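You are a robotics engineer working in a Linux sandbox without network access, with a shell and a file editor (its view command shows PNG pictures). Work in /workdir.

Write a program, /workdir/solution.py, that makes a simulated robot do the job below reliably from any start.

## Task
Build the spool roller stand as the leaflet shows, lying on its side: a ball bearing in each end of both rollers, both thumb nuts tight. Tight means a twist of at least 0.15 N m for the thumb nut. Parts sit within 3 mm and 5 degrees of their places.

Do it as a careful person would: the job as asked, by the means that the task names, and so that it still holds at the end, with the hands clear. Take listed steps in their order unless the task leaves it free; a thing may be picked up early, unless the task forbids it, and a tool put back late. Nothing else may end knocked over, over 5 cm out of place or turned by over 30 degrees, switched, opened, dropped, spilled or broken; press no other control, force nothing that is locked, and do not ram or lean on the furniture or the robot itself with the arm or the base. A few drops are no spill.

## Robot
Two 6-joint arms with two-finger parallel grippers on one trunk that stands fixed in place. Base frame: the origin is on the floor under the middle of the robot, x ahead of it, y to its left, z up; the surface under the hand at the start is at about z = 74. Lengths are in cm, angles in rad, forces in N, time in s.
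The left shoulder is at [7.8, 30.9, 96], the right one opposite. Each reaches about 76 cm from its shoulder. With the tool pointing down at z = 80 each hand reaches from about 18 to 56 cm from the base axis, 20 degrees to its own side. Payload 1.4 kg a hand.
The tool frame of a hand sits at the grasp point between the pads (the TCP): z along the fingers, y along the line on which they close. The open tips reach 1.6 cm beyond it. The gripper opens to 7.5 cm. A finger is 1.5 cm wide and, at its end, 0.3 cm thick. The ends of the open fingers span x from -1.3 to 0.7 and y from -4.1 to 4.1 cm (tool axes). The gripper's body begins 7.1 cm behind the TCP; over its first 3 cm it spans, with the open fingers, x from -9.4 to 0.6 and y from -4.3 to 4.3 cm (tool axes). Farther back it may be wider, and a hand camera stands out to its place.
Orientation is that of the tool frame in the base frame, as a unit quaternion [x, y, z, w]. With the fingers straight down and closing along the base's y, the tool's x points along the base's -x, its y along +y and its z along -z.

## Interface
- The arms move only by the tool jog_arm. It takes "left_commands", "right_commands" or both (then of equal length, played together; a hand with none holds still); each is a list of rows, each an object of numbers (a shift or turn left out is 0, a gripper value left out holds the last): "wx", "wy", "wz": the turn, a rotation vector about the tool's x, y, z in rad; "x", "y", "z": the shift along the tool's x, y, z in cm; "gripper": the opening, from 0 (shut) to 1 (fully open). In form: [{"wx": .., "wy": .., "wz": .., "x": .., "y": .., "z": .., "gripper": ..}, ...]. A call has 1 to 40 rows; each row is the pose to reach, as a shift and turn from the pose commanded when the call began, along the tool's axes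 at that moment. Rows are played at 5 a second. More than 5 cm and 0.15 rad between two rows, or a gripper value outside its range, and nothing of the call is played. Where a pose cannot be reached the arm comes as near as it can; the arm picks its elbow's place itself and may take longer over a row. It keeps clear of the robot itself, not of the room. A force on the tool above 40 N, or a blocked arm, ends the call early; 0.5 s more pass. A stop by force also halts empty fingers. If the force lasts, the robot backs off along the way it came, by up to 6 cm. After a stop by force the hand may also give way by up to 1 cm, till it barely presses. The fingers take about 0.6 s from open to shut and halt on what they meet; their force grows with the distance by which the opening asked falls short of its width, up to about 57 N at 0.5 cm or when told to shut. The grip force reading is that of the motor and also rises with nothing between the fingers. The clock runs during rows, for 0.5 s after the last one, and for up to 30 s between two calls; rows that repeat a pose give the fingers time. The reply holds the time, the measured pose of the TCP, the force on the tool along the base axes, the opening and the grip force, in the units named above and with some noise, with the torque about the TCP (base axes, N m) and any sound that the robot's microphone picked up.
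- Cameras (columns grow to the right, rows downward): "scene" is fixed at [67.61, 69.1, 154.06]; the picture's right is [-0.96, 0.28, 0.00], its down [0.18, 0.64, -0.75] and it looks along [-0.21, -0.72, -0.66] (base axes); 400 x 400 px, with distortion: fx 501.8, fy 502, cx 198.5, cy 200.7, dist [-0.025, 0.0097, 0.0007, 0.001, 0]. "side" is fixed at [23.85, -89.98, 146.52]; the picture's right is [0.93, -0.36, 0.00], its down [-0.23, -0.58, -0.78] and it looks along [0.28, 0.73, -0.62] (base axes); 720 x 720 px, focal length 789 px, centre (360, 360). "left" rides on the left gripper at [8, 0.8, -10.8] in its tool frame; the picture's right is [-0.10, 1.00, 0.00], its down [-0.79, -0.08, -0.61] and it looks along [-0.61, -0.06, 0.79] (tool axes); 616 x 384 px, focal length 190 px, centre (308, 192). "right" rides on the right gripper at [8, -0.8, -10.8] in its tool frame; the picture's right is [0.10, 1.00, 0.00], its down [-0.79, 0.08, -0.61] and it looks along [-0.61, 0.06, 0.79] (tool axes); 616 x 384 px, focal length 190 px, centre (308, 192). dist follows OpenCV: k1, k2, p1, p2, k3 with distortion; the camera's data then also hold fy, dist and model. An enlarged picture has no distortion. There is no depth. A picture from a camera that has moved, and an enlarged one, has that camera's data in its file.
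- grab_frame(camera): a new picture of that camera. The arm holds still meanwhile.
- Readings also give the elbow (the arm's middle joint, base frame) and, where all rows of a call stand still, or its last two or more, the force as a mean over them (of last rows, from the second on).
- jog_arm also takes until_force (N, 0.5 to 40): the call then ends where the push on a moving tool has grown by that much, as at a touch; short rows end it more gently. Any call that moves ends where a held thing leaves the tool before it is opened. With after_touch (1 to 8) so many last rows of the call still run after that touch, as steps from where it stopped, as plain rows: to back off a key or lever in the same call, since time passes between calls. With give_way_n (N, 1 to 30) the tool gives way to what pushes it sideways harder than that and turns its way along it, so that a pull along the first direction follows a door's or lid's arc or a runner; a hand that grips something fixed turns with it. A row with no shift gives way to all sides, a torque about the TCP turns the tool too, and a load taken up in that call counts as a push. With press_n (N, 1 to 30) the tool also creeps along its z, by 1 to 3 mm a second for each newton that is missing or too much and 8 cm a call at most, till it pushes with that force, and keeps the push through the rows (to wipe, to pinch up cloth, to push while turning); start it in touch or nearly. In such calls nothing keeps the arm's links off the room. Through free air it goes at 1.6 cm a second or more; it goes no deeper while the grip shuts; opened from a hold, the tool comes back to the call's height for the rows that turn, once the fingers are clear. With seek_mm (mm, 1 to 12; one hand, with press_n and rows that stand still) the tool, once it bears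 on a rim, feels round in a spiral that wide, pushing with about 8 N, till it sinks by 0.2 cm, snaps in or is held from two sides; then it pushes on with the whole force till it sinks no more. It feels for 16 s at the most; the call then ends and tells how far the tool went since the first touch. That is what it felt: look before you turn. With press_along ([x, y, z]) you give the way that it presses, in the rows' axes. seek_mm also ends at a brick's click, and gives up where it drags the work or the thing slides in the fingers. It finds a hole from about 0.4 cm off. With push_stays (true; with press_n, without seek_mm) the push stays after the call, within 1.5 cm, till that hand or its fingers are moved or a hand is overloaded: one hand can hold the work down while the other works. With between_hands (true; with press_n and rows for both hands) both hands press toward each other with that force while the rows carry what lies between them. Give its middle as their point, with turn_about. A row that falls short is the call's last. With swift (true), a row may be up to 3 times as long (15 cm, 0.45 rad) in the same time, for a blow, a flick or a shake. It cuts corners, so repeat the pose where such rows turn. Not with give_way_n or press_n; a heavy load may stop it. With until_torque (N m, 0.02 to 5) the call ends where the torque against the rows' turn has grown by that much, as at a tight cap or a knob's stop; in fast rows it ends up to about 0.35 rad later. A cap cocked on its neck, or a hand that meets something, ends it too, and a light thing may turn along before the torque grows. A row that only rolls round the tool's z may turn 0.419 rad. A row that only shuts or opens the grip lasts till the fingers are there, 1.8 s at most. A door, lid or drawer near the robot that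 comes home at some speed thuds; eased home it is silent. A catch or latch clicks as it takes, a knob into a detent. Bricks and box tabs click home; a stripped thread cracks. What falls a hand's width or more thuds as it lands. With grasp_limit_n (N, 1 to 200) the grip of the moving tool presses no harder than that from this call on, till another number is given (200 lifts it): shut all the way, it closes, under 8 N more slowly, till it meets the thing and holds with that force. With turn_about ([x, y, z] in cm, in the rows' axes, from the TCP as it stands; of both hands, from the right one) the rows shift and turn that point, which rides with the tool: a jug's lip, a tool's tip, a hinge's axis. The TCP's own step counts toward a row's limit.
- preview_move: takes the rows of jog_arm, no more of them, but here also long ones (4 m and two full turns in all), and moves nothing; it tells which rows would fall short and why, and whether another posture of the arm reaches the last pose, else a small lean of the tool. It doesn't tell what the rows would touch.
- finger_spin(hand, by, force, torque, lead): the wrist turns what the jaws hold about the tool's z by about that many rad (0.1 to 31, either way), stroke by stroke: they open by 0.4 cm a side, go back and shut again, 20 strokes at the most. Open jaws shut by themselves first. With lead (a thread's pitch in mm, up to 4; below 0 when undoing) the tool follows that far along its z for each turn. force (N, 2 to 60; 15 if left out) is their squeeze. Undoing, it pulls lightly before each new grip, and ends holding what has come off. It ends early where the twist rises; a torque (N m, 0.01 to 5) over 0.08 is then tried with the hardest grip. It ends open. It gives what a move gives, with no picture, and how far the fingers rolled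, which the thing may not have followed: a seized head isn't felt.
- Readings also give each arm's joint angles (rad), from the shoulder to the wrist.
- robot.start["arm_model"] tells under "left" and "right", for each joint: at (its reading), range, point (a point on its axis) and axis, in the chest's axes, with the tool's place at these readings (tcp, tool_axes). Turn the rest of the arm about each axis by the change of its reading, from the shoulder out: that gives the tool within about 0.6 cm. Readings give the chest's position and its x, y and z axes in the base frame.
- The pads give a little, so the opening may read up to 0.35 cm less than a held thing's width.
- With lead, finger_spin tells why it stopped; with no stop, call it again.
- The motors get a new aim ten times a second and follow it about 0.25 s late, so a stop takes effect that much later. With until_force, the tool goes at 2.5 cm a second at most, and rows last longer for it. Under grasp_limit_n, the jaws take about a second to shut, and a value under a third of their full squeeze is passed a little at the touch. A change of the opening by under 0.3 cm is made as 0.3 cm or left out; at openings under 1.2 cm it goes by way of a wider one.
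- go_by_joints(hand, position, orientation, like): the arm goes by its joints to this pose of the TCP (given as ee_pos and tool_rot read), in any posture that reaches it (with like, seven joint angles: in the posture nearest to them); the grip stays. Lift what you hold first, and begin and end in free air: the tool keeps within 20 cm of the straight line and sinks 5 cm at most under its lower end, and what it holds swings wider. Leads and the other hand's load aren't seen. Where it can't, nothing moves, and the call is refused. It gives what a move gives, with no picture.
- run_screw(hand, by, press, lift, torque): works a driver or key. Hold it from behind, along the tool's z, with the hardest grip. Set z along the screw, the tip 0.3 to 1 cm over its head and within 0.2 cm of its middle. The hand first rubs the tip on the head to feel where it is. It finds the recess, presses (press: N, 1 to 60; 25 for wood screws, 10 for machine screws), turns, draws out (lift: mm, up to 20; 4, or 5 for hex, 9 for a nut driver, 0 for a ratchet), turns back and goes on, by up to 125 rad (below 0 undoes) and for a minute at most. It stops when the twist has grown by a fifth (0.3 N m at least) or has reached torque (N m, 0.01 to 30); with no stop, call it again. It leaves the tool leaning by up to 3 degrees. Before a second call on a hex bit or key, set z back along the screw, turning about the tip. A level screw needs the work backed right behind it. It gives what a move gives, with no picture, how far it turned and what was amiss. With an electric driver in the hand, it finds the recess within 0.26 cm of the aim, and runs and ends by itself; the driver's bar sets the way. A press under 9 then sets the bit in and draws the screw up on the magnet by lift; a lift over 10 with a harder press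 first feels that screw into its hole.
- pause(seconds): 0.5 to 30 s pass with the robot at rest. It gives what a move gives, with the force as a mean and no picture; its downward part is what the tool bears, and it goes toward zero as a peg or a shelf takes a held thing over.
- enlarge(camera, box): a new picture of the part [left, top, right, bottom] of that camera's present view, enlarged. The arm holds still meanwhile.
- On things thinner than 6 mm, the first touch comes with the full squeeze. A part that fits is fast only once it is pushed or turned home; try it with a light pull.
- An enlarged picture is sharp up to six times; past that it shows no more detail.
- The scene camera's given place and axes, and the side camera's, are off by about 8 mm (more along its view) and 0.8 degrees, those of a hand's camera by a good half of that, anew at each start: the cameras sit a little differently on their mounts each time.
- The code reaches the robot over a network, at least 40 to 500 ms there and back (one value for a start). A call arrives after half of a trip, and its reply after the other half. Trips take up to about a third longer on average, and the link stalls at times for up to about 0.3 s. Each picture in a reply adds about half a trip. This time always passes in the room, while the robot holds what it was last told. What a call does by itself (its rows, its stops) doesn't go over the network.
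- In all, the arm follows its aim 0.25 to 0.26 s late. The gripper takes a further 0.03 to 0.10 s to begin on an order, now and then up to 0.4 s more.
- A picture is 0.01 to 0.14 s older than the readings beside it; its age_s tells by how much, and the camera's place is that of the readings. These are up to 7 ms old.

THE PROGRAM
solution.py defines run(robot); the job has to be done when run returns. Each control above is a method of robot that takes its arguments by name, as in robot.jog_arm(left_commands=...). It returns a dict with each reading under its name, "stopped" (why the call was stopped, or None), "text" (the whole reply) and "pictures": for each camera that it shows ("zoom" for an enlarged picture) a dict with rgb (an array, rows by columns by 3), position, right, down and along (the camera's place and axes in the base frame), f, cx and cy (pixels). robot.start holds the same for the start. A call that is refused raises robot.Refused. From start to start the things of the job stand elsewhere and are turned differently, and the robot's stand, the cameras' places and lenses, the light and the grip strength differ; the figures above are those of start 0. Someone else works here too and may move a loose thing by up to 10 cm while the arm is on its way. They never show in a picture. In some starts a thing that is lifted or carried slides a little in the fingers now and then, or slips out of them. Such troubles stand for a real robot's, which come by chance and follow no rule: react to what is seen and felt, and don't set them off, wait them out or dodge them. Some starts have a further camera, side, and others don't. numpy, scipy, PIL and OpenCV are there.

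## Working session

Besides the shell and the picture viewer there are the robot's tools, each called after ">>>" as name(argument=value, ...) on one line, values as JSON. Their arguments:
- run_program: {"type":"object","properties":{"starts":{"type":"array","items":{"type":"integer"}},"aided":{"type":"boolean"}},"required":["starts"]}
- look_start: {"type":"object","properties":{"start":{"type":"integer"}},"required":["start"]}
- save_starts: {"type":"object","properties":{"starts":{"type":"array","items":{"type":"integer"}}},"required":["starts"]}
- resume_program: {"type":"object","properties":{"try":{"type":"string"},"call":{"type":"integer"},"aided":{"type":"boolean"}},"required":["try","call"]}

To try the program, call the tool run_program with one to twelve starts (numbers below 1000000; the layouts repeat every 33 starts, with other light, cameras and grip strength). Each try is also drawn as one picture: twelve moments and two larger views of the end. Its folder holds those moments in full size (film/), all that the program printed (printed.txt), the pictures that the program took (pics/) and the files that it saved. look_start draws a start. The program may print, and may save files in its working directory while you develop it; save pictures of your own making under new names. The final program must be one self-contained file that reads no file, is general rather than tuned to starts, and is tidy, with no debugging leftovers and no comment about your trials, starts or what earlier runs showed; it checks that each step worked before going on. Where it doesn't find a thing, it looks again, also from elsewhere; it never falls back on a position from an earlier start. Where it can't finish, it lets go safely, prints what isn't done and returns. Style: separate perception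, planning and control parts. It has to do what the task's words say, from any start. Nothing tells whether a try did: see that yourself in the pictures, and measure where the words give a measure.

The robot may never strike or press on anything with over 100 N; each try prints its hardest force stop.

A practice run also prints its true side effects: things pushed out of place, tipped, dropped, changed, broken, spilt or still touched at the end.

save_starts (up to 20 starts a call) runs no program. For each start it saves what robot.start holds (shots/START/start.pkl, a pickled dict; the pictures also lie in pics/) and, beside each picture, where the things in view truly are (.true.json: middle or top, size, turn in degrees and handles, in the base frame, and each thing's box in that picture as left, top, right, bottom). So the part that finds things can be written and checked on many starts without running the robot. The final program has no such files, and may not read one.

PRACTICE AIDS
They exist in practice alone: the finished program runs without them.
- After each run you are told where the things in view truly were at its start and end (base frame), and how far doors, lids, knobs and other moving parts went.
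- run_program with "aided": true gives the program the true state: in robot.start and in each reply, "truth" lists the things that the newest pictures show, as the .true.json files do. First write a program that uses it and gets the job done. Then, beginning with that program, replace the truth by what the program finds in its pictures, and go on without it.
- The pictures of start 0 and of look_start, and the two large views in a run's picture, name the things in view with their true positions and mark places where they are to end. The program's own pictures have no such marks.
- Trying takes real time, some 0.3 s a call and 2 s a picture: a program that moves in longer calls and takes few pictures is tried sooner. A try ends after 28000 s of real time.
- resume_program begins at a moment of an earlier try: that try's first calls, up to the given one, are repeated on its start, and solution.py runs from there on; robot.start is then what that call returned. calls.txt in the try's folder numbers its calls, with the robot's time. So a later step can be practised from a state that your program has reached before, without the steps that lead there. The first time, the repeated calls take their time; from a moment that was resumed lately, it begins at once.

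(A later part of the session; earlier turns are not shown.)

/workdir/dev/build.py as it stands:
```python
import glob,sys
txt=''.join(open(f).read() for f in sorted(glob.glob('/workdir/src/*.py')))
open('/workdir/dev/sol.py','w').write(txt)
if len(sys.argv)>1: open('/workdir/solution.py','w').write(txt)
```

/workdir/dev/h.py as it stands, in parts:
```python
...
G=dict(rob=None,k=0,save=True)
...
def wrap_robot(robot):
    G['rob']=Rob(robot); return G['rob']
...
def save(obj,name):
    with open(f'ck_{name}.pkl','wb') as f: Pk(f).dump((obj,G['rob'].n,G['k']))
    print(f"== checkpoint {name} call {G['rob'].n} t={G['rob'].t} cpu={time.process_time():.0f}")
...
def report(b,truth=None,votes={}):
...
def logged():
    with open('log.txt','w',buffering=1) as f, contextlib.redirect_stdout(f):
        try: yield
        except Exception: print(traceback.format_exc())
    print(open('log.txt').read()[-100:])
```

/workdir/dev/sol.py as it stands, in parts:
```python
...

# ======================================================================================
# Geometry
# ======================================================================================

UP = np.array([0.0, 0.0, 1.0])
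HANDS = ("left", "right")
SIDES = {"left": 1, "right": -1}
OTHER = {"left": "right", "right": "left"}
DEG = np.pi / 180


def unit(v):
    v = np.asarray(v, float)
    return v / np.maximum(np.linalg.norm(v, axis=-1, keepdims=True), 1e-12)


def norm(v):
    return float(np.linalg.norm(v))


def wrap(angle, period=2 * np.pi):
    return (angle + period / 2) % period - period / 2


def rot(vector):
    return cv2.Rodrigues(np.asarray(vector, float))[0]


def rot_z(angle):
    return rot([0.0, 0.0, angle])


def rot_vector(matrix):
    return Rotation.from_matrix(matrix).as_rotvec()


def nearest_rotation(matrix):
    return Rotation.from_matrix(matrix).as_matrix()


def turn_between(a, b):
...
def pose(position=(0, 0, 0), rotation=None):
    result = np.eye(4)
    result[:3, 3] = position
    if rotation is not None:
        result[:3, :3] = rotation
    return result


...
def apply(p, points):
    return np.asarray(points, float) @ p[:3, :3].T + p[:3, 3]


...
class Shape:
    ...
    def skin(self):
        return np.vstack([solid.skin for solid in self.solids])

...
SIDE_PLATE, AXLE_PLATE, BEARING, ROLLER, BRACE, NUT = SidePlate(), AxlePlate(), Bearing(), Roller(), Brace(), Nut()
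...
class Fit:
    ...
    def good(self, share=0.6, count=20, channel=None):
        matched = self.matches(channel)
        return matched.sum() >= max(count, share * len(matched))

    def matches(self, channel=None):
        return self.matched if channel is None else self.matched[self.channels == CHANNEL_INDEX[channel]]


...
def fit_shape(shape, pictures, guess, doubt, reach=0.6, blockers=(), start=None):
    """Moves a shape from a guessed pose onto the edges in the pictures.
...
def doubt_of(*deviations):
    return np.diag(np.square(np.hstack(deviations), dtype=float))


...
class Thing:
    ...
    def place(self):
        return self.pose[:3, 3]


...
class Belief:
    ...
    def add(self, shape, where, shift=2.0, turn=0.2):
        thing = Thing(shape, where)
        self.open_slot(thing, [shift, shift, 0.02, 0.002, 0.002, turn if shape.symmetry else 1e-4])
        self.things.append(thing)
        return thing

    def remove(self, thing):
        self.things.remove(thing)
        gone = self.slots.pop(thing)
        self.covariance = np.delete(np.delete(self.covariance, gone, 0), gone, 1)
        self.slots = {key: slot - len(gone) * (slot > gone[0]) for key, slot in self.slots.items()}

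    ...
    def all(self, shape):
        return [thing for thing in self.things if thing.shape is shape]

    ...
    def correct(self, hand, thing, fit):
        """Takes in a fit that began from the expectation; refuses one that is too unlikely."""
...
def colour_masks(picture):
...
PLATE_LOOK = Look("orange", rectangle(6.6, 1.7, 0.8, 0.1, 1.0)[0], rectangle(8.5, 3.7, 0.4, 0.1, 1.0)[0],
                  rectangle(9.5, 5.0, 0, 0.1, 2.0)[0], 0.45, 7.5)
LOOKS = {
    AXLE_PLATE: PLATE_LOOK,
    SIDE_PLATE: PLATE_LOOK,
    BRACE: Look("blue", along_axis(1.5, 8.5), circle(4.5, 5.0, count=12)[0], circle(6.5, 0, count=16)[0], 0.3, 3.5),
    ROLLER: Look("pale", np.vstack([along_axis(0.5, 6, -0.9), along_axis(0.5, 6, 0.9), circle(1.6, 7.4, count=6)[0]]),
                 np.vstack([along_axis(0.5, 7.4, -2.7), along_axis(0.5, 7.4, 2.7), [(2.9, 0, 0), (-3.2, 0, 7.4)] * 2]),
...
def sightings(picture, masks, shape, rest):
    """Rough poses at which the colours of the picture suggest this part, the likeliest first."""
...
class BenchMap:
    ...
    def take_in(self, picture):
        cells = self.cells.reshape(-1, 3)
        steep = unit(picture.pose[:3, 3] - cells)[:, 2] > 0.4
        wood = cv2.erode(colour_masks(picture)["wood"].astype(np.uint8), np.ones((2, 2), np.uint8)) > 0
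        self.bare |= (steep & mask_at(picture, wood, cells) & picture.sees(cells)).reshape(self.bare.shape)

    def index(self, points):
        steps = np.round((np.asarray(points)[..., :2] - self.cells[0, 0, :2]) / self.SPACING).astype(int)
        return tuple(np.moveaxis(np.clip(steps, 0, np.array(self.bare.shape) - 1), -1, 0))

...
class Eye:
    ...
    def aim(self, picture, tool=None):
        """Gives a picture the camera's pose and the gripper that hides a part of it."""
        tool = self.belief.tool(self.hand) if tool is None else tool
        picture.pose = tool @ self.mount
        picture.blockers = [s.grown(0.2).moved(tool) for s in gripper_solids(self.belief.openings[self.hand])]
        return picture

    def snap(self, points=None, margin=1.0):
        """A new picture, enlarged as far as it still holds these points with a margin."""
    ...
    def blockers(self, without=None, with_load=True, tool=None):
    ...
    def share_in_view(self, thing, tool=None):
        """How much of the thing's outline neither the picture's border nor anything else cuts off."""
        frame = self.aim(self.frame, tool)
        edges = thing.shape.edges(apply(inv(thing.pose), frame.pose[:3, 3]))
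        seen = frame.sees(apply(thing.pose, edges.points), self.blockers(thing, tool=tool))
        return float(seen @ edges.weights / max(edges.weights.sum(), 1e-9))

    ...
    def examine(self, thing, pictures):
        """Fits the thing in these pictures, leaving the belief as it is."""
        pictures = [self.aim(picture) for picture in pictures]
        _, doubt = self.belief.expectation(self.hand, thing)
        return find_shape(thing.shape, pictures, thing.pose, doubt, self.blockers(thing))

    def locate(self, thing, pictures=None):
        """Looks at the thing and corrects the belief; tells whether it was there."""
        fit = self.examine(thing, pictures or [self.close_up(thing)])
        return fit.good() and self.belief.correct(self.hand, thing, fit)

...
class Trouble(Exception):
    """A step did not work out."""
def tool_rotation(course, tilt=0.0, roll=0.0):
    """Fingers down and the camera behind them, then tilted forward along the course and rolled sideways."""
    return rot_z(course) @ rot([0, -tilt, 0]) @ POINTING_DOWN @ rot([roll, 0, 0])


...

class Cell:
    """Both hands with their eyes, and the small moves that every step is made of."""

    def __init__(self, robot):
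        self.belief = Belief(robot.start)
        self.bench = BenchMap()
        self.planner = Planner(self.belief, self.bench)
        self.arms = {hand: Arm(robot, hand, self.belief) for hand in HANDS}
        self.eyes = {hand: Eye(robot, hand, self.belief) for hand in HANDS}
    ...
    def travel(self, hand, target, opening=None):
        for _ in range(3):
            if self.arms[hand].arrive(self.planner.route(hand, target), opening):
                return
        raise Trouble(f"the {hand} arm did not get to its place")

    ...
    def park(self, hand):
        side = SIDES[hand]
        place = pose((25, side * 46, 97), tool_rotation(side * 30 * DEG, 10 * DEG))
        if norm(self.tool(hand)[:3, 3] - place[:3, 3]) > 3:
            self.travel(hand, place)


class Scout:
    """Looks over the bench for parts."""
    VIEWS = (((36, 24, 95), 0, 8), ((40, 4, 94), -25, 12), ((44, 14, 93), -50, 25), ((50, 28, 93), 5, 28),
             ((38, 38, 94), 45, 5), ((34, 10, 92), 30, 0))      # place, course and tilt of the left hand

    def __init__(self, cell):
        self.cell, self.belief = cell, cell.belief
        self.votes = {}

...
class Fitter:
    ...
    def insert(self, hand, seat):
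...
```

```bash
cd /workdir && python3 - <<'E'
import re
s=open('src/h_job.py').read()
cell=s[s.index('class Cell:'):s.index('class Scout:')].rstrip()+'\n'
open('src/h_cell.py','w').write('''

# ======================================================================================
# Control: both hands together
# ======================================================================================

'''+cell)
import os; os.remove('src/h_job.py'); os.rename('src/i_hands.py','src/j_fitter.py')
open('src/i_scout.py','w').write('''

# ======================================================================================
# The job: finding the parts
# ======================================================================================

NEEDED = {AXLE_PLATE: 1, SIDE_PLATE: 1, BRACE: 1, ROLLER: 2, NUT: 2, BEARING: 4}


class Scout:
    """Looks over the bench for parts, and keeps count of how often each has been seen or missed."""
    VIEWS = (((40, 16, 93), 45, 0), ((46, 40, 93), 55, 5), ((47, 24, 93), -20, 10),      # place, course and tilt
             ((40, 8, 93), -70, 0), ((29, 16, 93), 0, 0))                                # of the left hand

    def __init__(self, cell):
        self.cell, self.belief = cell, cell.belief
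        self.votes = {}

    def views(self, hand):
        side = SIDES[hand]
        return [pose((x, side * y, z), tool_rotation(side * course * DEG, tilt * DEG))
                for (x, y, z), course, tilt in self.VIEWS]

    def calibrate(self, hand):
        for view in self.views(hand):
            self.cell.travel(hand, view)
            if self.cell.eyes[hand].calibrate():
                return
        raise Trouble(f"the {hand} camera does not show the fingers clearly")

    def survey(self):
        for hand in HANDS:
            self.cell.park(OTHER[hand])
            self.calibrate(hand)
            for view in self.views(hand):
                self.cell.travel(hand, view)
                self.look_around(hand, NEEDED)
        for shape, count in NEEDED.items():
            ranked = sorted(self.belief.all(shape), key=lambda thing: -self.votes[thing])
            for thing in ranked[count:] + [thing for thing in ranked[:count] if self.votes[thing] < 1]:
                self.belief.remove(thing)

    def look_around(self, hand, shapes):
        eye = self.cell.eyes[hand]
        picture = eye.snap()
        masks = colour_masks(picture)
        for shape in shapes:
            for thing in self.belief.all(shape):
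                if eye.share_in_view(thing) > 0.8:
                    self.votes[thing] += 1 if eye.locate(thing, [picture]) or eye.locate(thing) else -1
            for where in sightings(eye.aim(picture), masks, shape, shape.rests[0]):
                self.check(eye, shape, where, picture)
        self.cell.bench.take_in(eye.aim(picture))

    def taken(self, shape, where, but=None):
        """Whether a known part of the same colour is at this place."""
        look = LOOKS[shape]
        return any(norm(thing.place[:2] - where[:2, 3]) < min(2 * look.spread, 5.0) for thing in self.belief.things
                   if thing is not but and LOOKS.get(thing.shape, PLATE_LOOK) is look)

    def check(self, eye, shape, where, picture):
        """Takes a sighting into the belief if a close-up bears it out."""
        if self.taken(shape, where):
            return
        plate = isinstance(shape, Plate)
        thing = self.belief.add(shape, where, 1.0, 0.15 if plate else 2.0)
        if eye.share_in_view(thing) > 0.8 and eye.examine(thing, [picture]).good(0.55, 10):
            zoom = eye.snap(apply(where, (AXLE_PLATE if plate else shape).skin()), 2.0)
            fit = eye.examine(thing, [zoom])
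            if (fit.good(0.7) and not self.taken(shape, fit.pose, thing)
                    and (not plate or self.axles_agree(eye, thing, fit, zoom)) and self.belief.correct(eye.hand, thing, fit)):
                self.votes[thing] = 1
                return
        self.belief.remove(thing)

    @staticmethod
    def axles_agree(eye, thing, fit, picture):
        """The two plates look alike but for the tips of the axles."""
        tips = fit_shape(AXLE_PLATE, [picture], fit.pose, doubt_of([0.2] * 3, [0.03] * 3), 0.5, eye.blockers(thing))
        if thing.shape is AXLE_PLATE:
            return tips.good(0.55, 15, "steel")
        return len(tips.matches("steel")) > 25 and not tips.good(0.4, 1, "steel")
''')
s=open('src/j_fitter.py').read()
s=re.sub(r'\n +print\(.*','',s)
open('src/j_fitter.py','w').write(s)
E
python3 dev/build.py
cat > solution.py <<'E'
import sys,os,pickle,time; sys.path.insert(0,'/workdir/dev')
import h as H, sol as S, numpy as np
from sol import *
def run(robot):
  with H.logged():
    rob=H.wrap_robot(robot); H.G.update(save='bad',dump='bad')
    cell=Cell(rob); scout=Scout(cell); b=cell.belief
    scout.survey()
    print({t.shape.name+str(t.place.round()):v for t,v in scout.votes.items() if t not in b.things})
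    H.report(b,robot.start['truth'],scout.votes)
    H.save((cell,scout),'survey'); print([len(b.all(s)) for s in NEEDED])
E
```

```text
(no output)
```

>>> run_program(starts=[0,1,2,3,4,5,6,7,19,21,22,28], aided=true)

```text
start 0: the program ran to its end; ended at 109 s after 45 calls; force stops 0; side effects: none; picture: runs/025_start0/film.png
truly, at the start (base frame, cm): axle plate middle [65.6, 0.0, 79.0], turned -108.0 degrees; ball bearing middle [43.6, 20.1, 75.9], turned -89.0 degrees; flanged roller middle [54.1, 12.5, 77.7], turned -86.0 degrees; ball bearing middle [43.8, 9.7, 75.9], turned -89.0 degrees; ball bearing middle [43.7, 14.9, 75.9], turned -89.0 degrees; flanged roller middle [57.4, 19.4, 77.7], turned 95.0 degrees; ball bearing middle [43.9, 4.5, 75.9], turned -89.0 degrees; cross brace middle [37.6, -35.3, 79.0], turned -110.0 degrees; side plate middle [53.7, -29.2, 75.6], turned -95.0 degrees; thumb nut middle [33.9, -12.6, 74.7], turned 112.0 degrees; thumb nut middle [60.2, -56.3, 74.7], turned -28.0 degrees; brace holder middle [37.6, -35.3, 74.6], turned -110.0 degrees; plate rest middle [53.7, -29.2, 74.6], turned -95.0 degrees; peg board middle [43.7, 12.3, 75.1], turned -89.0 degrees
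truly, at the end (base frame, cm): axle plate middle [65.6, 0.0, 79.0], turned -108.0 degrees; ball bearing middle [43.6, 20.1, 75.9], turned -89.0 degrees; flanged roller middle [54.1, 12.5, 77.7], turned -86.0 degrees; ball bearing middle [43.8, 9.7, 75.9], turned -89.0 degrees; ball bearing middle [43.7, 14.9, 75.9], turned -89.0 degrees; flanged roller middle [57.4, 19.4, 77.7], turned 95.0 degrees; ball bearing middle [43.9, 4.5, 75.9], turned -89.0 degrees; cross brace middle [37.6, -35.3, 79.0], turned -110.0 degrees; side plate middle [53.7, -29.2, 75.6], turned -95.0 degrees; thumb nut middle [33.9, -12.6, 74.7], turned 112.0 degrees; thumb nut middle [60.2, -56.3, 74.7], turned -28.0 degrees; brace holder middle [37.6, -35.3, 74.6], turned -110.0 degrees; plate rest middle [53.7, -29.2, 74.6], turned -95.0 degrees; peg board middle [43.7, 12.3, 75.1], turned -89.0 degrees
11.0, -18.0, -0.0], [1.0, 5.0, 0.0]]
== checkpoint survey call 45 t=108.7 cpu=21
[0, 1, 1, 2, 2, 4]

start 1: the program ran to its end; ended at 102 s after 38 calls; force stops 0; side effects: none; picture: runs/025_start1/film.png
truly, at the start (base frame, cm): axle plate middle [45.8, -1.2, 79.0], turned 13.0 degrees; ball bearing middle [32.3, 25.4, 75.9], turned -72.0 degrees; flanged roller middle [48.7, 15.5, 77.7], turned -127.0 degrees; ball bearing middle [35.5, 15.5, 75.9], turned -72.0 degrees; ball bearing middle [33.9, 20.5, 75.9], turned -72.0 degrees; flanged roller middle [57.1, 20.7, 77.7], turned -55.0 degrees; ball bearing middle [37.1, 10.6, 75.9], turned -72.0 degrees; cross brace middle [41.7, -41.1, 79.0], turned -100.0 degrees; side plate middle [43.8, -15.6, 75.6], turned -88.0 degrees; thumb nut middle [53.2, -10.9, 74.7], turned -5.0 degrees; thumb nut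 middle [27.9, -13.6, 74.7], turned 0.0 degrees; peg board middle [34.7, 18.0, 75.1], turned -72.0 degrees; plate rest middle [43.8, -15.6, 74.6], turned -88.0 degrees; brace holder middle [41.7, -41.1, 74.6], turned -100.0 degrees
truly, at the end (base frame, cm): axle plate middle [45.8, -1.2, 79.0], turned 13.0 degrees; ball bearing middle [32.3, 25.4, 75.9], turned -72.0 degrees; flanged roller middle [48.7, 15.5, 77.7], turned -127.0 degrees; ball bearing middle [35.5, 15.5, 75.9], turned -72.0 degrees; ball bearing middle [33.9, 20.5, 75.9], turned -72.0 degrees; flanged roller middle [57.1, 20.7, 77.7], turned -55.0 degrees; ball bearing middle [37.1, 10.6, 75.9], turned -72.0 degrees; cross brace middle [41.7, -41.1, 79.0], turned -100.0 degrees; side plate middle [43.8, -15.6, 75.6], turned -88.0 degrees; thumb nut middle [53.2, -10.9, 74.7], turned -5.0 degrees; thumb nut middle [27.9, -13.6, 74.7], turned 0.0 degrees; plate rest middle [43.8, -15.6, 74.6], turned -88.0 degrees; brace holder middle [41.7, -41.1, 74.6], turned -100.0 degrees; peg board middle [34.7, 18.0, 75.1], turned -72.0 degrees
-7.0, -5.0, -0.0], [-1.0, 2.0, 1.0]]
== checkpoint survey call 38 t=101.2 cpu=21
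[1, 1, 1, 2, 2, 4]

start 2: the program ran to its end; ended at 98 s after 47 calls; force stops 0; side effects: none; picture: runs/025_start2/film.png
truly, at the start (base frame, cm): axle plate middle [57.0, 27.1, 79.0], turned 0.0 degrees; ball bearing middle [33.9, 22.4, 75.9], turned -75.0 degrees; flanged roller middle [61.6, 2.8, 77.7], turned -108.0 degrees; ball bearing middle [36.6, 12.4, 75.9], turned -75.0 degrees; ball bearing middle [35.2, 17.4, 75.9], turned -75.0 degrees; flanged roller middle [45.1, 32.5, 77.7], turned -6.0 degrees; ball bearing middle [38.0, 7.4, 75.9], turned -75.0 degrees; cross brace middle [59.8, -38.9, 79.0], turned -119.0 degrees; side plate middle [56.0, -22.9, 75.6], turned -73.0 degrees; thumb nut middle [55.4, -6.3, 74.7], turned -71.0 degrees; thumb nut middle [38.4, -40.2, 74.7], turned -88.0 degrees; peg board middle [35.9, 14.9, 75.1], turned -75.0 degrees; plate rest middle [56.0, -22.9, 74.6], turned -73.0 degrees
truly, at the end (base frame, cm): axle plate middle [57.0, 27.1, 79.0], turned 0.0 degrees; ball bearing middle [33.9, 22.4, 75.9], turned -75.0 degrees; flanged roller middle [61.6, 2.8, 77.7], turned -108.0 degrees; ball bearing middle [36.6, 12.4, 75.9], turned -75.0 degrees; ball bearing middle [35.2, 17.4, 75.9], turned -75.0 degrees; flanged roller middle [45.1, 32.5, 77.7], turned -6.0 degrees; ball bearing middle [38.0, 7.4, 75.9], turned -75.0 degrees; cross brace middle [59.8, -38.9, 79.0], turned -119.0 degrees; side plate middle [56.0, -22.9, 75.6], turned -73.0 degrees; thumb nut middle [55.4, -6.3, 74.7], turned -71.0 degrees; thumb nut middle [38.4, -40.2, 74.7], turned -88.0 degrees; plate rest middle [56.0, -22.9, 74.6], turned -73.0 degrees; peg board middle [35.9, 14.9, 75.1], turned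 -75.0 degrees; brace holder middle [59.8, -38.9, 74.6], turned -119.0 degrees
-9.0, -9.0, -0.0], [-4.0, 5.0, -2.0]]
== checkpoint survey call 47 t=96.2 cpu=21
[1, 1, 1, 2, 2, 4]

start 3: the program ran to its end; ended at 121 s after 50 calls; force stops 0; side effects: none; picture: runs/025_start3/film.png
truly, at the start (base frame, cm): axle plate middle [53.2, 7.8, 79.0], turned 81.0 degrees; ball bearing middle [47.6, 35.5, 75.9], turned -58.0 degrees; flanged roller middle [38.9, 28.8, 77.7], turned -164.0 degrees; ball bearing middle [53.1, 26.7, 75.9], turned -58.0 degrees; ball bearing middle [50.4, 31.1, 75.9], turned -58.0 degrees; flanged roller middle [39.5, 44.9, 77.7], turned 55.0 degrees; ball bearing middle [55.9, 22.3, 75.9], turned -58.0 degrees; cross brace middle [40.3, -16.7, 79.0], turned -87.0 degrees; side plate middle [51.0, -10.0, 75.6], turned -109.0 degrees; thumb nut middle [62.2, -8.2, 74.7], turned -56.0 degrees; thumb nut middle [38.4, 9.9, 74.7], turned 40.0 degrees; peg board middle [51.7, 28.9, 75.1], turned -58.0 degrees; brace holder middle [40.3, -16.7, 74.6], turned -87.0 degrees; plate rest middle [51.0, -10.0, 74.6], turned -109.0 degrees
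truly, at the end (base frame, cm): axle plate middle [53.2, 7.8, 79.0], turned 81.0 degrees; ball bearing middle [47.6, 35.5, 75.9], turned -58.0 degrees; flanged roller middle [38.9, 28.8, 77.7], turned -164.0 degrees; ball bearing middle [53.1, 26.7, 75.9], turned -58.0 degrees; ball bearing middle [50.4, 31.1, 75.9], turned -58.0 degrees; flanged roller middle [39.5, 44.9, 77.7], turned 55.0 degrees; ball bearing middle [55.9, 22.3, 75.9], turned -58.0 degrees; cross brace middle [40.3, -16.7, 79.0], turned -87.0 degrees; side plate middle [51.0, -10.0, 75.6], turned -109.0 degrees; thumb nut middle [62.2, -8.2, 74.7], turned -56.0 degrees; thumb nut middle [38.4, 9.9, 74.7], turned 40.0 degrees; brace holder middle [40.3, -16.7, 74.6], turned -87.0 degrees; plate rest middle [51.0, -10.0, 74.6], turned -109.0 degrees; peg board middle [51.7, 28.9, 75.1], turned -58.0 degrees
-5.0, -4.0, -0.0], [2.0, -4.0, 1.0]]
== checkpoint survey call 50 t=116.5 cpu=23
[1, 1, 1, 2, 2, 4]

start 4: the program ran to its end; ended at 108 s after 42 calls; force stops 0; side effects: none; picture: runs/025_start4/film.png
truly, at the start (base frame, cm): axle plate middle [46.9, -9.0, 79.0], turned -89.0 degrees; ball bearing middle [37.0, 25.1, 75.9], turned -108.0 degrees; flanged roller middle [39.3, 1.9, 77.7], turned -72.0 degrees; ball bearing middle [33.9, 15.2, 75.9], turned -108.0 degrees; ball bearing middle [35.4, 20.2, 75.9], turned -108.0 degrees; flanged roller middle [50.8, 23.5, 77.7], turned -59.0 degrees; ball bearing middle [32.3, 10.3, 75.9], turned -108.0 degrees; cross brace middle [30.5, -36.2, 79.0], turned -57.0 degrees; side plate middle [56.9, -27.5, 75.6], turned -110.0 degrees; thumb nut middle [44.9, -36.0, 74.7], turned 9.0 degrees; thumb nut middle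 [32.3, -22.4, 74.7], turned 27.0 degrees; peg board middle [34.6, 17.7, 75.1], turned -108.0 degrees; brace holder middle [30.5, -36.2, 74.6], turned -57.0 degrees; plate rest middle [56.9, -27.5, 74.6], turned -110.0 degrees
truly, at the end (base frame, cm): axle plate middle [46.9, -9.0, 79.0], turned -89.0 degrees; ball bearing middle [37.0, 25.1, 75.9], turned -108.0 degrees; flanged roller middle [39.3, 1.9, 77.7], turned -72.0 degrees; ball bearing middle [33.9, 15.2, 75.9], turned -108.0 degrees; ball bearing middle [35.4, 20.2, 75.9], turned -108.0 degrees; flanged roller middle [50.8, 23.5, 77.7], turned -59.0 degrees; ball bearing middle [32.3, 10.3, 75.9], turned -108.0 degrees; cross brace middle [30.5, -36.2, 79.0], turned -57.0 degrees; side plate middle [56.9, -27.5, 75.6], turned -110.0 degrees; thumb nut middle [44.9, -36.0, 74.7], turned 9.0 degrees; thumb nut middle [32.3, -22.4, 74.7], turned 27.0 degrees; brace holder middle [30.5, -36.2, 74.6], turned -57.0 degrees; plate rest middle [56.9, -27.5, 74.6], turned -110.0 degrees; peg board middle [34.6, 17.7, 75.1], turned -108.0 degrees
7.0, -8.0, -0.0], [4.0, -1.0, -0.0]]
== checkpoint survey call 42 t=106.7 cpu=21
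[1, 1, 1, 2, 2, 4]

start 5: the program ran to its end; ended at 107 s after 49 calls; force stops 0; side effects: none; picture: runs/025_start5/film.png
truly, at the start (base frame, cm): axle plate middle [40.2, -22.0, 79.0], turned 127.0 degrees; ball bearing middle [44.6, 22.0, 75.9], turned -106.0 degrees; flanged roller middle [55.5, 2.5, 77.7], turned -153.0 degrees; ball bearing middle [41.7, 12.0, 75.9], turned -106.0 degrees; ball bearing middle [43.2, 17.0, 75.9], turned -106.0 degrees; flanged roller middle [46.1, 45.0, 77.7], turned -51.0 degrees; ball bearing middle [40.3, 7.0, 75.9], turned -106.0 degrees; cross brace middle [54.5, -34.7, 79.0], turned -85.0 degrees; side plate middle [55.7, -20.7, 75.6], turned -92.0 degrees; thumb nut middle [39.2, -6.4, 74.7], turned 64.0 degrees; thumb nut middle [46.1, -38.0, 74.7], turned -74.0 degrees; plate rest middle [55.7, -20.7, 74.6], turned -92.0 degrees; brace holder middle [54.5, -34.7, 74.6], turned -85.0 degrees; peg board middle [42.4, 14.5, 75.1], turned -106.0 degrees
truly, at the end (base frame, cm): axle plate middle [40.2, -22.0, 79.0], turned 127.0 degrees; ball bearing middle [44.6, 22.0, 75.9], turned -106.0 degrees; flanged roller middle [55.5, 2.5, 77.7], turned -153.0 degrees; ball bearing middle [41.7, 12.0, 75.9], turned -106.0 degrees; ball bearing middle [43.2, 17.0, 75.9], turned -106.0 degrees; flanged roller middle [46.1, 45.0, 77.7], turned -51.0 degrees; ball bearing middle [40.3, 7.0, 75.9], turned -106.0 degrees; cross brace middle [54.5, -34.7, 79.0], turned -85.0 degrees; side plate middle [55.7, -20.7, 75.6], turned -92.0 degrees; thumb nut middle [39.2, -6.4, 74.7], turned 64.0 degrees; thumb nut middle [46.1, -38.0, 74.7], turned -74.0 degrees; plate rest middle [55.7,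 -20.7, 74.6], turned -92.0 degrees; brace holder middle [54.5, -34.7, 74.6], turned -85.0 degrees; peg board middle [42.4, 14.5, 75.1], turned -106.0 degrees
[1.0, -1.0, -0.0], [-2.0, 1.0, 0.0]]
== checkpoint survey call 49 t=103.9 cpu=20
[1, 1, 1, 2, 2, 4]

start 6: the program ran to its end; ended at 107 s after 49 calls; force stops 0; side effects: none; picture: runs/025_start6/film.png
truly, at the start (base frame, cm): axle plate middle [55.8, 4.4, 79.0], turned -8.0 degrees; ball bearing middle [30.0, 30.3, 75.9], turned -85.0 degrees; flanged roller middle [56.6, 16.5, 77.7], turned -83.0 degrees; ball bearing middle [30.9, 19.9, 75.9], turned -85.0 degrees; ball bearing middle [30.4, 25.1, 75.9], turned -85.0 degrees; flanged roller middle [39.1, 28.0, 77.7], turned 159.0 degrees; ball bearing middle [31.4, 14.7, 75.9], turned -85.0 degrees; cross brace middle [43.7, -37.1, 79.0], turned -58.0 degrees; side plate middle [55.3, -22.8, 75.6], turned -74.0 degrees; thumb nut middle [48.1, -7.2, 74.7], turned -32.0 degrees; thumb nut middle [30.5, 2.2, 74.7], turned 5.0 degrees; peg board middle [30.7, 22.5, 75.1], turned -85.0 degrees; brace holder middle [43.7, -37.1, 74.6], turned -58.0 degrees; plate rest middle [55.3, -22.8, 74.6], turned -74.0 degrees
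truly, at the end (base frame, cm): axle plate middle [55.8, 4.4, 79.0], turned -8.0 degrees; ball bearing middle [30.0, 30.3, 75.9], turned -85.0 degrees; flanged roller middle [56.6, 16.5, 77.7], turned -83.0 degrees; ball bearing middle [30.9, 19.9, 75.9], turned -85.0 degrees; ball bearing middle [30.4, 25.1, 75.9], turned -85.0 degrees; flanged roller middle [39.1, 28.0, 77.7], turned 159.0 degrees; ball bearing middle [31.4, 14.7, 75.9], turned -85.0 degrees; cross brace middle [43.7, -37.1, 79.0], turned -58.0 degrees; side plate middle [55.3, -22.8, 75.6], turned -74.0 degrees; thumb nut middle [48.1, -7.2, 74.7], turned -32.0 degrees; thumb nut middle [30.5, 2.2, 74.7], turned 5.0 degrees; brace holder middle [43.7, -37.1, 74.6], turned -58.0 degrees; plate rest middle [55.3, -22.8, 74.6], turned -74.0 degrees; peg board middle [30.7, 22.5, 75.1], turned -85.0 degrees
.0, -33.0, -0.0], [-2.0, -3.0, 0.0]]
== checkpoint survey call 49 t=106.6 cpu=25
[0, 1, 1, 2, 2, 4]

start 7: the program ran to its end; ended at 108 s after 38 calls; force stops 0; side effects: none; picture: runs/025_start7/film.png
truly, at the start (base frame, cm): axle plate middle [42.7, 3.6, 79.0], turned -98.0 degrees; ball bearing middle [31.5, 29.5, 75.9], turned -88.0 degrees; flanged roller middle [50.8, 8.2, 77.7], turned -83.0 degrees; ball bearing middle [31.8, 19.1, 75.9], turned -88.0 degrees; ball bearing middle [31.7, 24.3, 75.9], turned -88.0 degrees; flanged roller middle [31.7, 40.4, 77.7], turned 83.0 degrees; ball bearing middle [32.0, 13.9, 75.9], turned -88.0 degrees; cross brace middle [31.9, -34.5, 79.0], turned -110.0 degrees; side plate middle [45.1, -14.9, 75.6], turned -71.0 degrees; thumb nut middle [23.7, -32.1, 74.7], turned -74.0 degrees; thumb nut middle [34.6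, -25.0, 74.7], turned -133.0 degrees; peg board middle [31.7, 21.7, 75.1], turned -88.0 degrees; plate rest middle [45.1, -14.9, 74.6], turned -71.0 degrees; brace holder middle [31.9, -34.5, 74.6], turned -110.0 degrees
truly, at the end (base frame, cm): axle plate middle [42.7, 3.6, 79.0], turned -98.0 degrees; ball bearing middle [31.5, 29.5, 75.9], turned -88.0 degrees; flanged roller middle [50.8, 8.2, 77.7], turned -83.0 degrees; ball bearing middle [31.8, 19.1, 75.9], turned -88.0 degrees; ball bearing middle [31.7, 24.3, 75.9], turned -88.0 degrees; flanged roller middle [31.7, 40.4, 77.7], turned 83.0 degrees; ball bearing middle [32.0, 13.9, 75.9], turned -88.0 degrees; cross brace middle [31.9, -34.5, 79.0], turned -110.0 degrees; side plate middle [45.1, -14.9, 75.6], turned -71.0 degrees; thumb nut middle [23.7, -32.1, 74.7], turned -74.0 degrees; thumb nut middle [34.6, -25.0, 74.7], turned -133.0 degrees; plate rest middle [45.1, -14.9, 74.6], turned -71.0 degrees; brace holder middle [31.9, -34.5, 74.6], turned -110.0 degrees; peg board middle [31.7, 21.7, 75.1], turned -88.0 degrees; leaflet middle [70.0, -4.7, 87.3], turned -86.0 degrees
[-0.0, -6.0, 0.0], [-1.0, 1.0, 0.0]]
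== checkpoint survey call 38 t=107.2 cpu=21
[1, 1, 1, 2, 2, 4]

start 19: the program ran to its end; ended at 103 s after 50 calls; force stops 0; side effects: none; picture: runs/025_start19/film.png
truly, at the start (base frame, cm): axle plate middle [59.9, -3.0, 79.0], turned 40.0 degrees; ball bearing middle [40.7, 19.7, 75.9], turned -76.0 degrees; flanged roller middle [55.5, 13.1, 77.7], turned 21.0 degrees; ball bearing middle [43.3, 9.7, 75.9], turned -76.0 degrees; ball bearing middle [42.0, 14.7, 75.9], turned -76.0 degrees; flanged roller middle [50.8, 33.7, 77.7], turned -50.0 degrees; ball bearing middle [44.6, 4.6, 75.9], turned -76.0 degrees; cross brace middle [36.7, -40.6, 79.0], turned -98.0 degrees; side plate middle [53.1, -25.9, 75.6], turned -100.0 degrees; thumb nut middle [37.1, -18.8, 74.7], turned -174.0 degrees; thumb nut middle [42.4, -15.2, 74.7], turned 92.0 degrees; peg board middle [42.6, 12.2, 75.1], turned -76.0 degrees; plate rest middle [53.1, -25.9, 74.6], turned -100.0 degrees; brace holder middle [36.7, -40.6, 74.6], turned -98.0 degrees
truly, at the end (base frame, cm): axle plate middle [59.9, -3.0, 79.0], turned 40.0 degrees; ball bearing middle [40.7, 19.7, 75.9], turned -76.0 degrees; flanged roller middle [55.5, 13.1, 77.7], turned 21.0 degrees; ball bearing middle [43.3, 9.7, 75.9], turned -76.0 degrees; ball bearing middle [42.0, 14.7, 75.9], turned -76.0 degrees; flanged roller middle [50.8, 33.7, 77.7], turned -50.0 degrees; ball bearing middle [44.6, 4.6, 75.9], turned -76.0 degrees; cross brace middle [36.7, -40.6, 79.0], turned -98.0 degrees; side plate middle [53.1, -25.9, 75.6], turned -100.0 degrees; thumb nut middle [37.1, -18.8, 74.7], turned -174.0 degrees; thumb nut middle [42.4, -15.2, 74.7], turned 92.0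 degrees; plate rest middle [53.1, -25.9, 74.6], turned -100.0 degrees; brace holder middle [36.7, -40.6, 74.6], turned -98.0 degrees; peg board middle [42.6, 12.2, 75.1], turned -76.0 degrees
-0.0, -14.0, -0.0], [0.0, 5.0, 0.0]]
== checkpoint survey call 50 t=103.0 cpu=27
[1, 1, 1, 2, 2, 4]

start 21: the program ran to its end; ended at 105 s after 48 calls; force stops 0; side effects: none; picture: runs/025_start21/film.png
truly, at the start (base frame, cm): axle plate middle [60.9, 16.1, 79.0], turned -33.0 degrees; ball bearing middle [47.9, 49.1, 75.9], turned -60.0 degrees; flanged roller middle [41.0, 11.2, 77.7], turned -141.0 degrees; ball bearing middle [53.2, 40.1, 75.9], turned -60.0 degrees; ball bearing middle [50.6, 44.6, 75.9], turned -60.0 degrees; flanged roller middle [37.9, 54.4, 77.7], turned 162.0 degrees; ball bearing middle [55.8, 35.7, 75.9], turned -60.0 degrees; cross brace middle [40.9, -11.1, 79.0], turned -86.0 degrees; side plate middle [67.0, -12.7, 75.6], turned -89.0 degrees; thumb nut middle [52.8, -3.6, 74.7], turned -65.0 degrees; thumb nut middle [52.0, -27.8, 74.7], turned -97.0 degrees; brace holder middle [40.9, -11.1, 74.6], turned -86.0 degrees; peg board middle [51.9, 42.4, 75.1], turned -60.0 degrees
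truly, at the end (base frame, cm): axle plate middle [60.9, 16.1, 79.0], turned -33.0 degrees; ball bearing middle [47.9, 49.1, 75.9], turned -60.0 degrees; flanged roller middle [41.0, 11.2, 77.7], turned -141.0 degrees; ball bearing middle [53.2, 40.1, 75.9], turned -60.0 degrees; ball bearing middle [50.6, 44.6, 75.9], turned -60.0 degrees; flanged roller middle [37.9, 54.4, 77.7], turned 162.0 degrees; ball bearing middle [55.8, 35.7, 75.9], turned -60.0 degrees; cross brace middle [40.9, -11.1, 79.0], turned -86.0 degrees; side plate middle [67.0, -12.7, 75.6], turned -89.0 degrees; thumb nut middle [52.8, -3.6, 74.7], turned -65.0 degrees; thumb nut middle [52.0, -27.8, 74.7], turned -97.0 degrees; brace holder middle [40.9, -11.1, 74.6], turned -86.0 degrees; peg board middle [51.9, 42.4, 75.1], turned -60.0 degrees; plate rest middle [67.0, -12.7, 74.6], turned -89.0 degrees
-5.0, -11.0, 0.0], [3.0, 2.0, -1.0]]
== checkpoint survey call 48 t=103.8 cpu=23
[1, 1, 1, 2, 2, 4]

start 22: the program ran to its end; ended at 94 s after 41 calls; force stops 0; side effects: none; picture: runs/025_start22/film.png
truly, at the start (base frame, cm): axle plate middle [62.6, -4.0, 79.0], turned 139.0 degrees; ball bearing middle [41.0, 31.0, 75.9], turned -72.0 degrees; flanged roller middle [48.9, 6.3, 77.7], turned 83.0 degrees; ball bearing middle [44.3, 21.1, 75.9], turned -72.0 degrees; ball bearing middle [42.7, 26.1, 75.9], turned -72.0 degrees; flanged roller middle [66.9, 22.7, 77.7], turned 111.0 degrees; ball bearing middle [45.9, 16.2, 75.9], turned -72.0 degrees; cross brace middle [47.0, -26.5, 79.0], turned -64.0 degrees; side plate middle [61.7, -22.8, 75.6], turned -107.0 degrees; thumb nut middle [41.5, -13.9, 74.7], turned -57.0 degrees; thumb nut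 middle [41.0, -7.8, 74.7], turned -23.0 degrees; peg board middle [43.5, 23.6, 75.1], turned -72.0 degrees; brace holder middle [47.0, -26.5, 74.6], turned -64.0 degrees
truly, at the end (base frame, cm): axle plate middle [62.6, -4.0, 79.0], turned 139.0 degrees; ball bearing middle [41.0, 31.0, 75.9], turned -72.0 degrees; flanged roller middle [48.9, 6.3, 77.7], turned 83.0 degrees; ball bearing middle [44.3, 21.1, 75.9], turned -72.0 degrees; ball bearing middle [42.7, 26.1, 75.9], turned -72.0 degrees; flanged roller middle [66.9, 22.7, 77.7], turned 111.0 degrees; ball bearing middle [45.9, 16.2, 75.9], turned -72.0 degrees; cross brace middle [47.0, -26.5, 79.0], turned -64.0 degrees; side plate middle [61.7, -22.8, 75.6], turned -107.0 degrees; thumb nut middle [41.5, -13.9, 74.7], turned -57.0 degrees; thumb nut middle [41.0, -7.8, 74.7], turned -23.0 degrees; brace holder middle [47.0, -26.5, 74.6], turned -64.0 degrees; peg board middle [43.5, 23.6, 75.1], turned -72.0 degrees; plate rest middle [61.7, -22.8, 74.6], turned -107.0 degrees
[1.0, -12.0, -0.0], [2.0, -2.0, 1.0]]
== checkpoint survey call 41 t=94.1 cpu=21
[1, 1, 1, 2, 2, 4]

start 28: the program ran to its end; ended at 120 s after 57 calls; force stops 0; side effects: none; picture: runs/025_start28/film.png
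truly, at the start (base frame, cm): axle plate middle [50.4, -14.8, 79.0], turned -165.0 degrees; ball bearing middle [39.8, 35.9, 75.9], turned -84.0 degrees; flanged roller middle [45.0, 11.5, 77.7], turned 68.0 degrees; ball bearing middle [41.0, 25.5, 75.9], turned -84.0 degrees; ball bearing middle [40.4, 30.7, 75.9], turned -84.0 degrees; flanged roller middle [50.0, 38.8, 77.7], turned -122.0 degrees; ball bearing middle [41.5, 20.4, 75.9], turned -84.0 degrees; cross brace middle [56.2, -32.4, 79.0], turned -87.0 degrees; side plate middle [63.0, -16.0, 75.6], turned -90.0 degrees; thumb nut middle [67.8, -27.7, 74.7], turned 26.0 degrees; thumb nut middle [56.0, 14.5, 74.7], turned 10.0 degrees; peg board middle [40.7, 28.1, 75.1], turned -84.0 degrees; brace holder middle [56.2, -32.4, 74.6], turned -87.0 degrees
truly, at the end (base frame, cm): axle plate middle [50.4, -14.8, 79.0], turned -165.0 degrees; ball bearing middle [39.8, 35.9, 75.9], turned -84.0 degrees; flanged roller middle [45.0, 11.5, 77.7], turned 68.0 degrees; ball bearing middle [41.0, 25.5, 75.9], turned -84.0 degrees; ball bearing middle [40.4, 30.7, 75.9], turned -84.0 degrees; flanged roller middle [50.0, 38.8, 77.7], turned -122.0 degrees; ball bearing middle [41.5, 20.4, 75.9], turned -84.0 degrees; cross brace middle [56.2, -32.4, 79.0], turned -87.0 degrees; side plate middle [63.0, -16.0, 75.6], turned -90.0 degrees; thumb nut middle [67.8, -27.7, 74.7], turned 26.0 degrees; thumb nut middle [56.0, 14.5, 74.7], turned 10.0 degrees; peg board middle [40.7, 28.1, 75.1], turned -84.0 degrees; brace holder middle [56.2, -32.4, 74.6], turned -87.0 degrees; plate rest middle [63.0, -16.0, 74.6], turned -90.0 degrees
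17.0, 14.0, 0.0], [-11.0, 5.0, 1.0]]
== checkpoint survey call 57 t=114.8 cpu=23
[0, 1, 1, 1, 2, 1]
```

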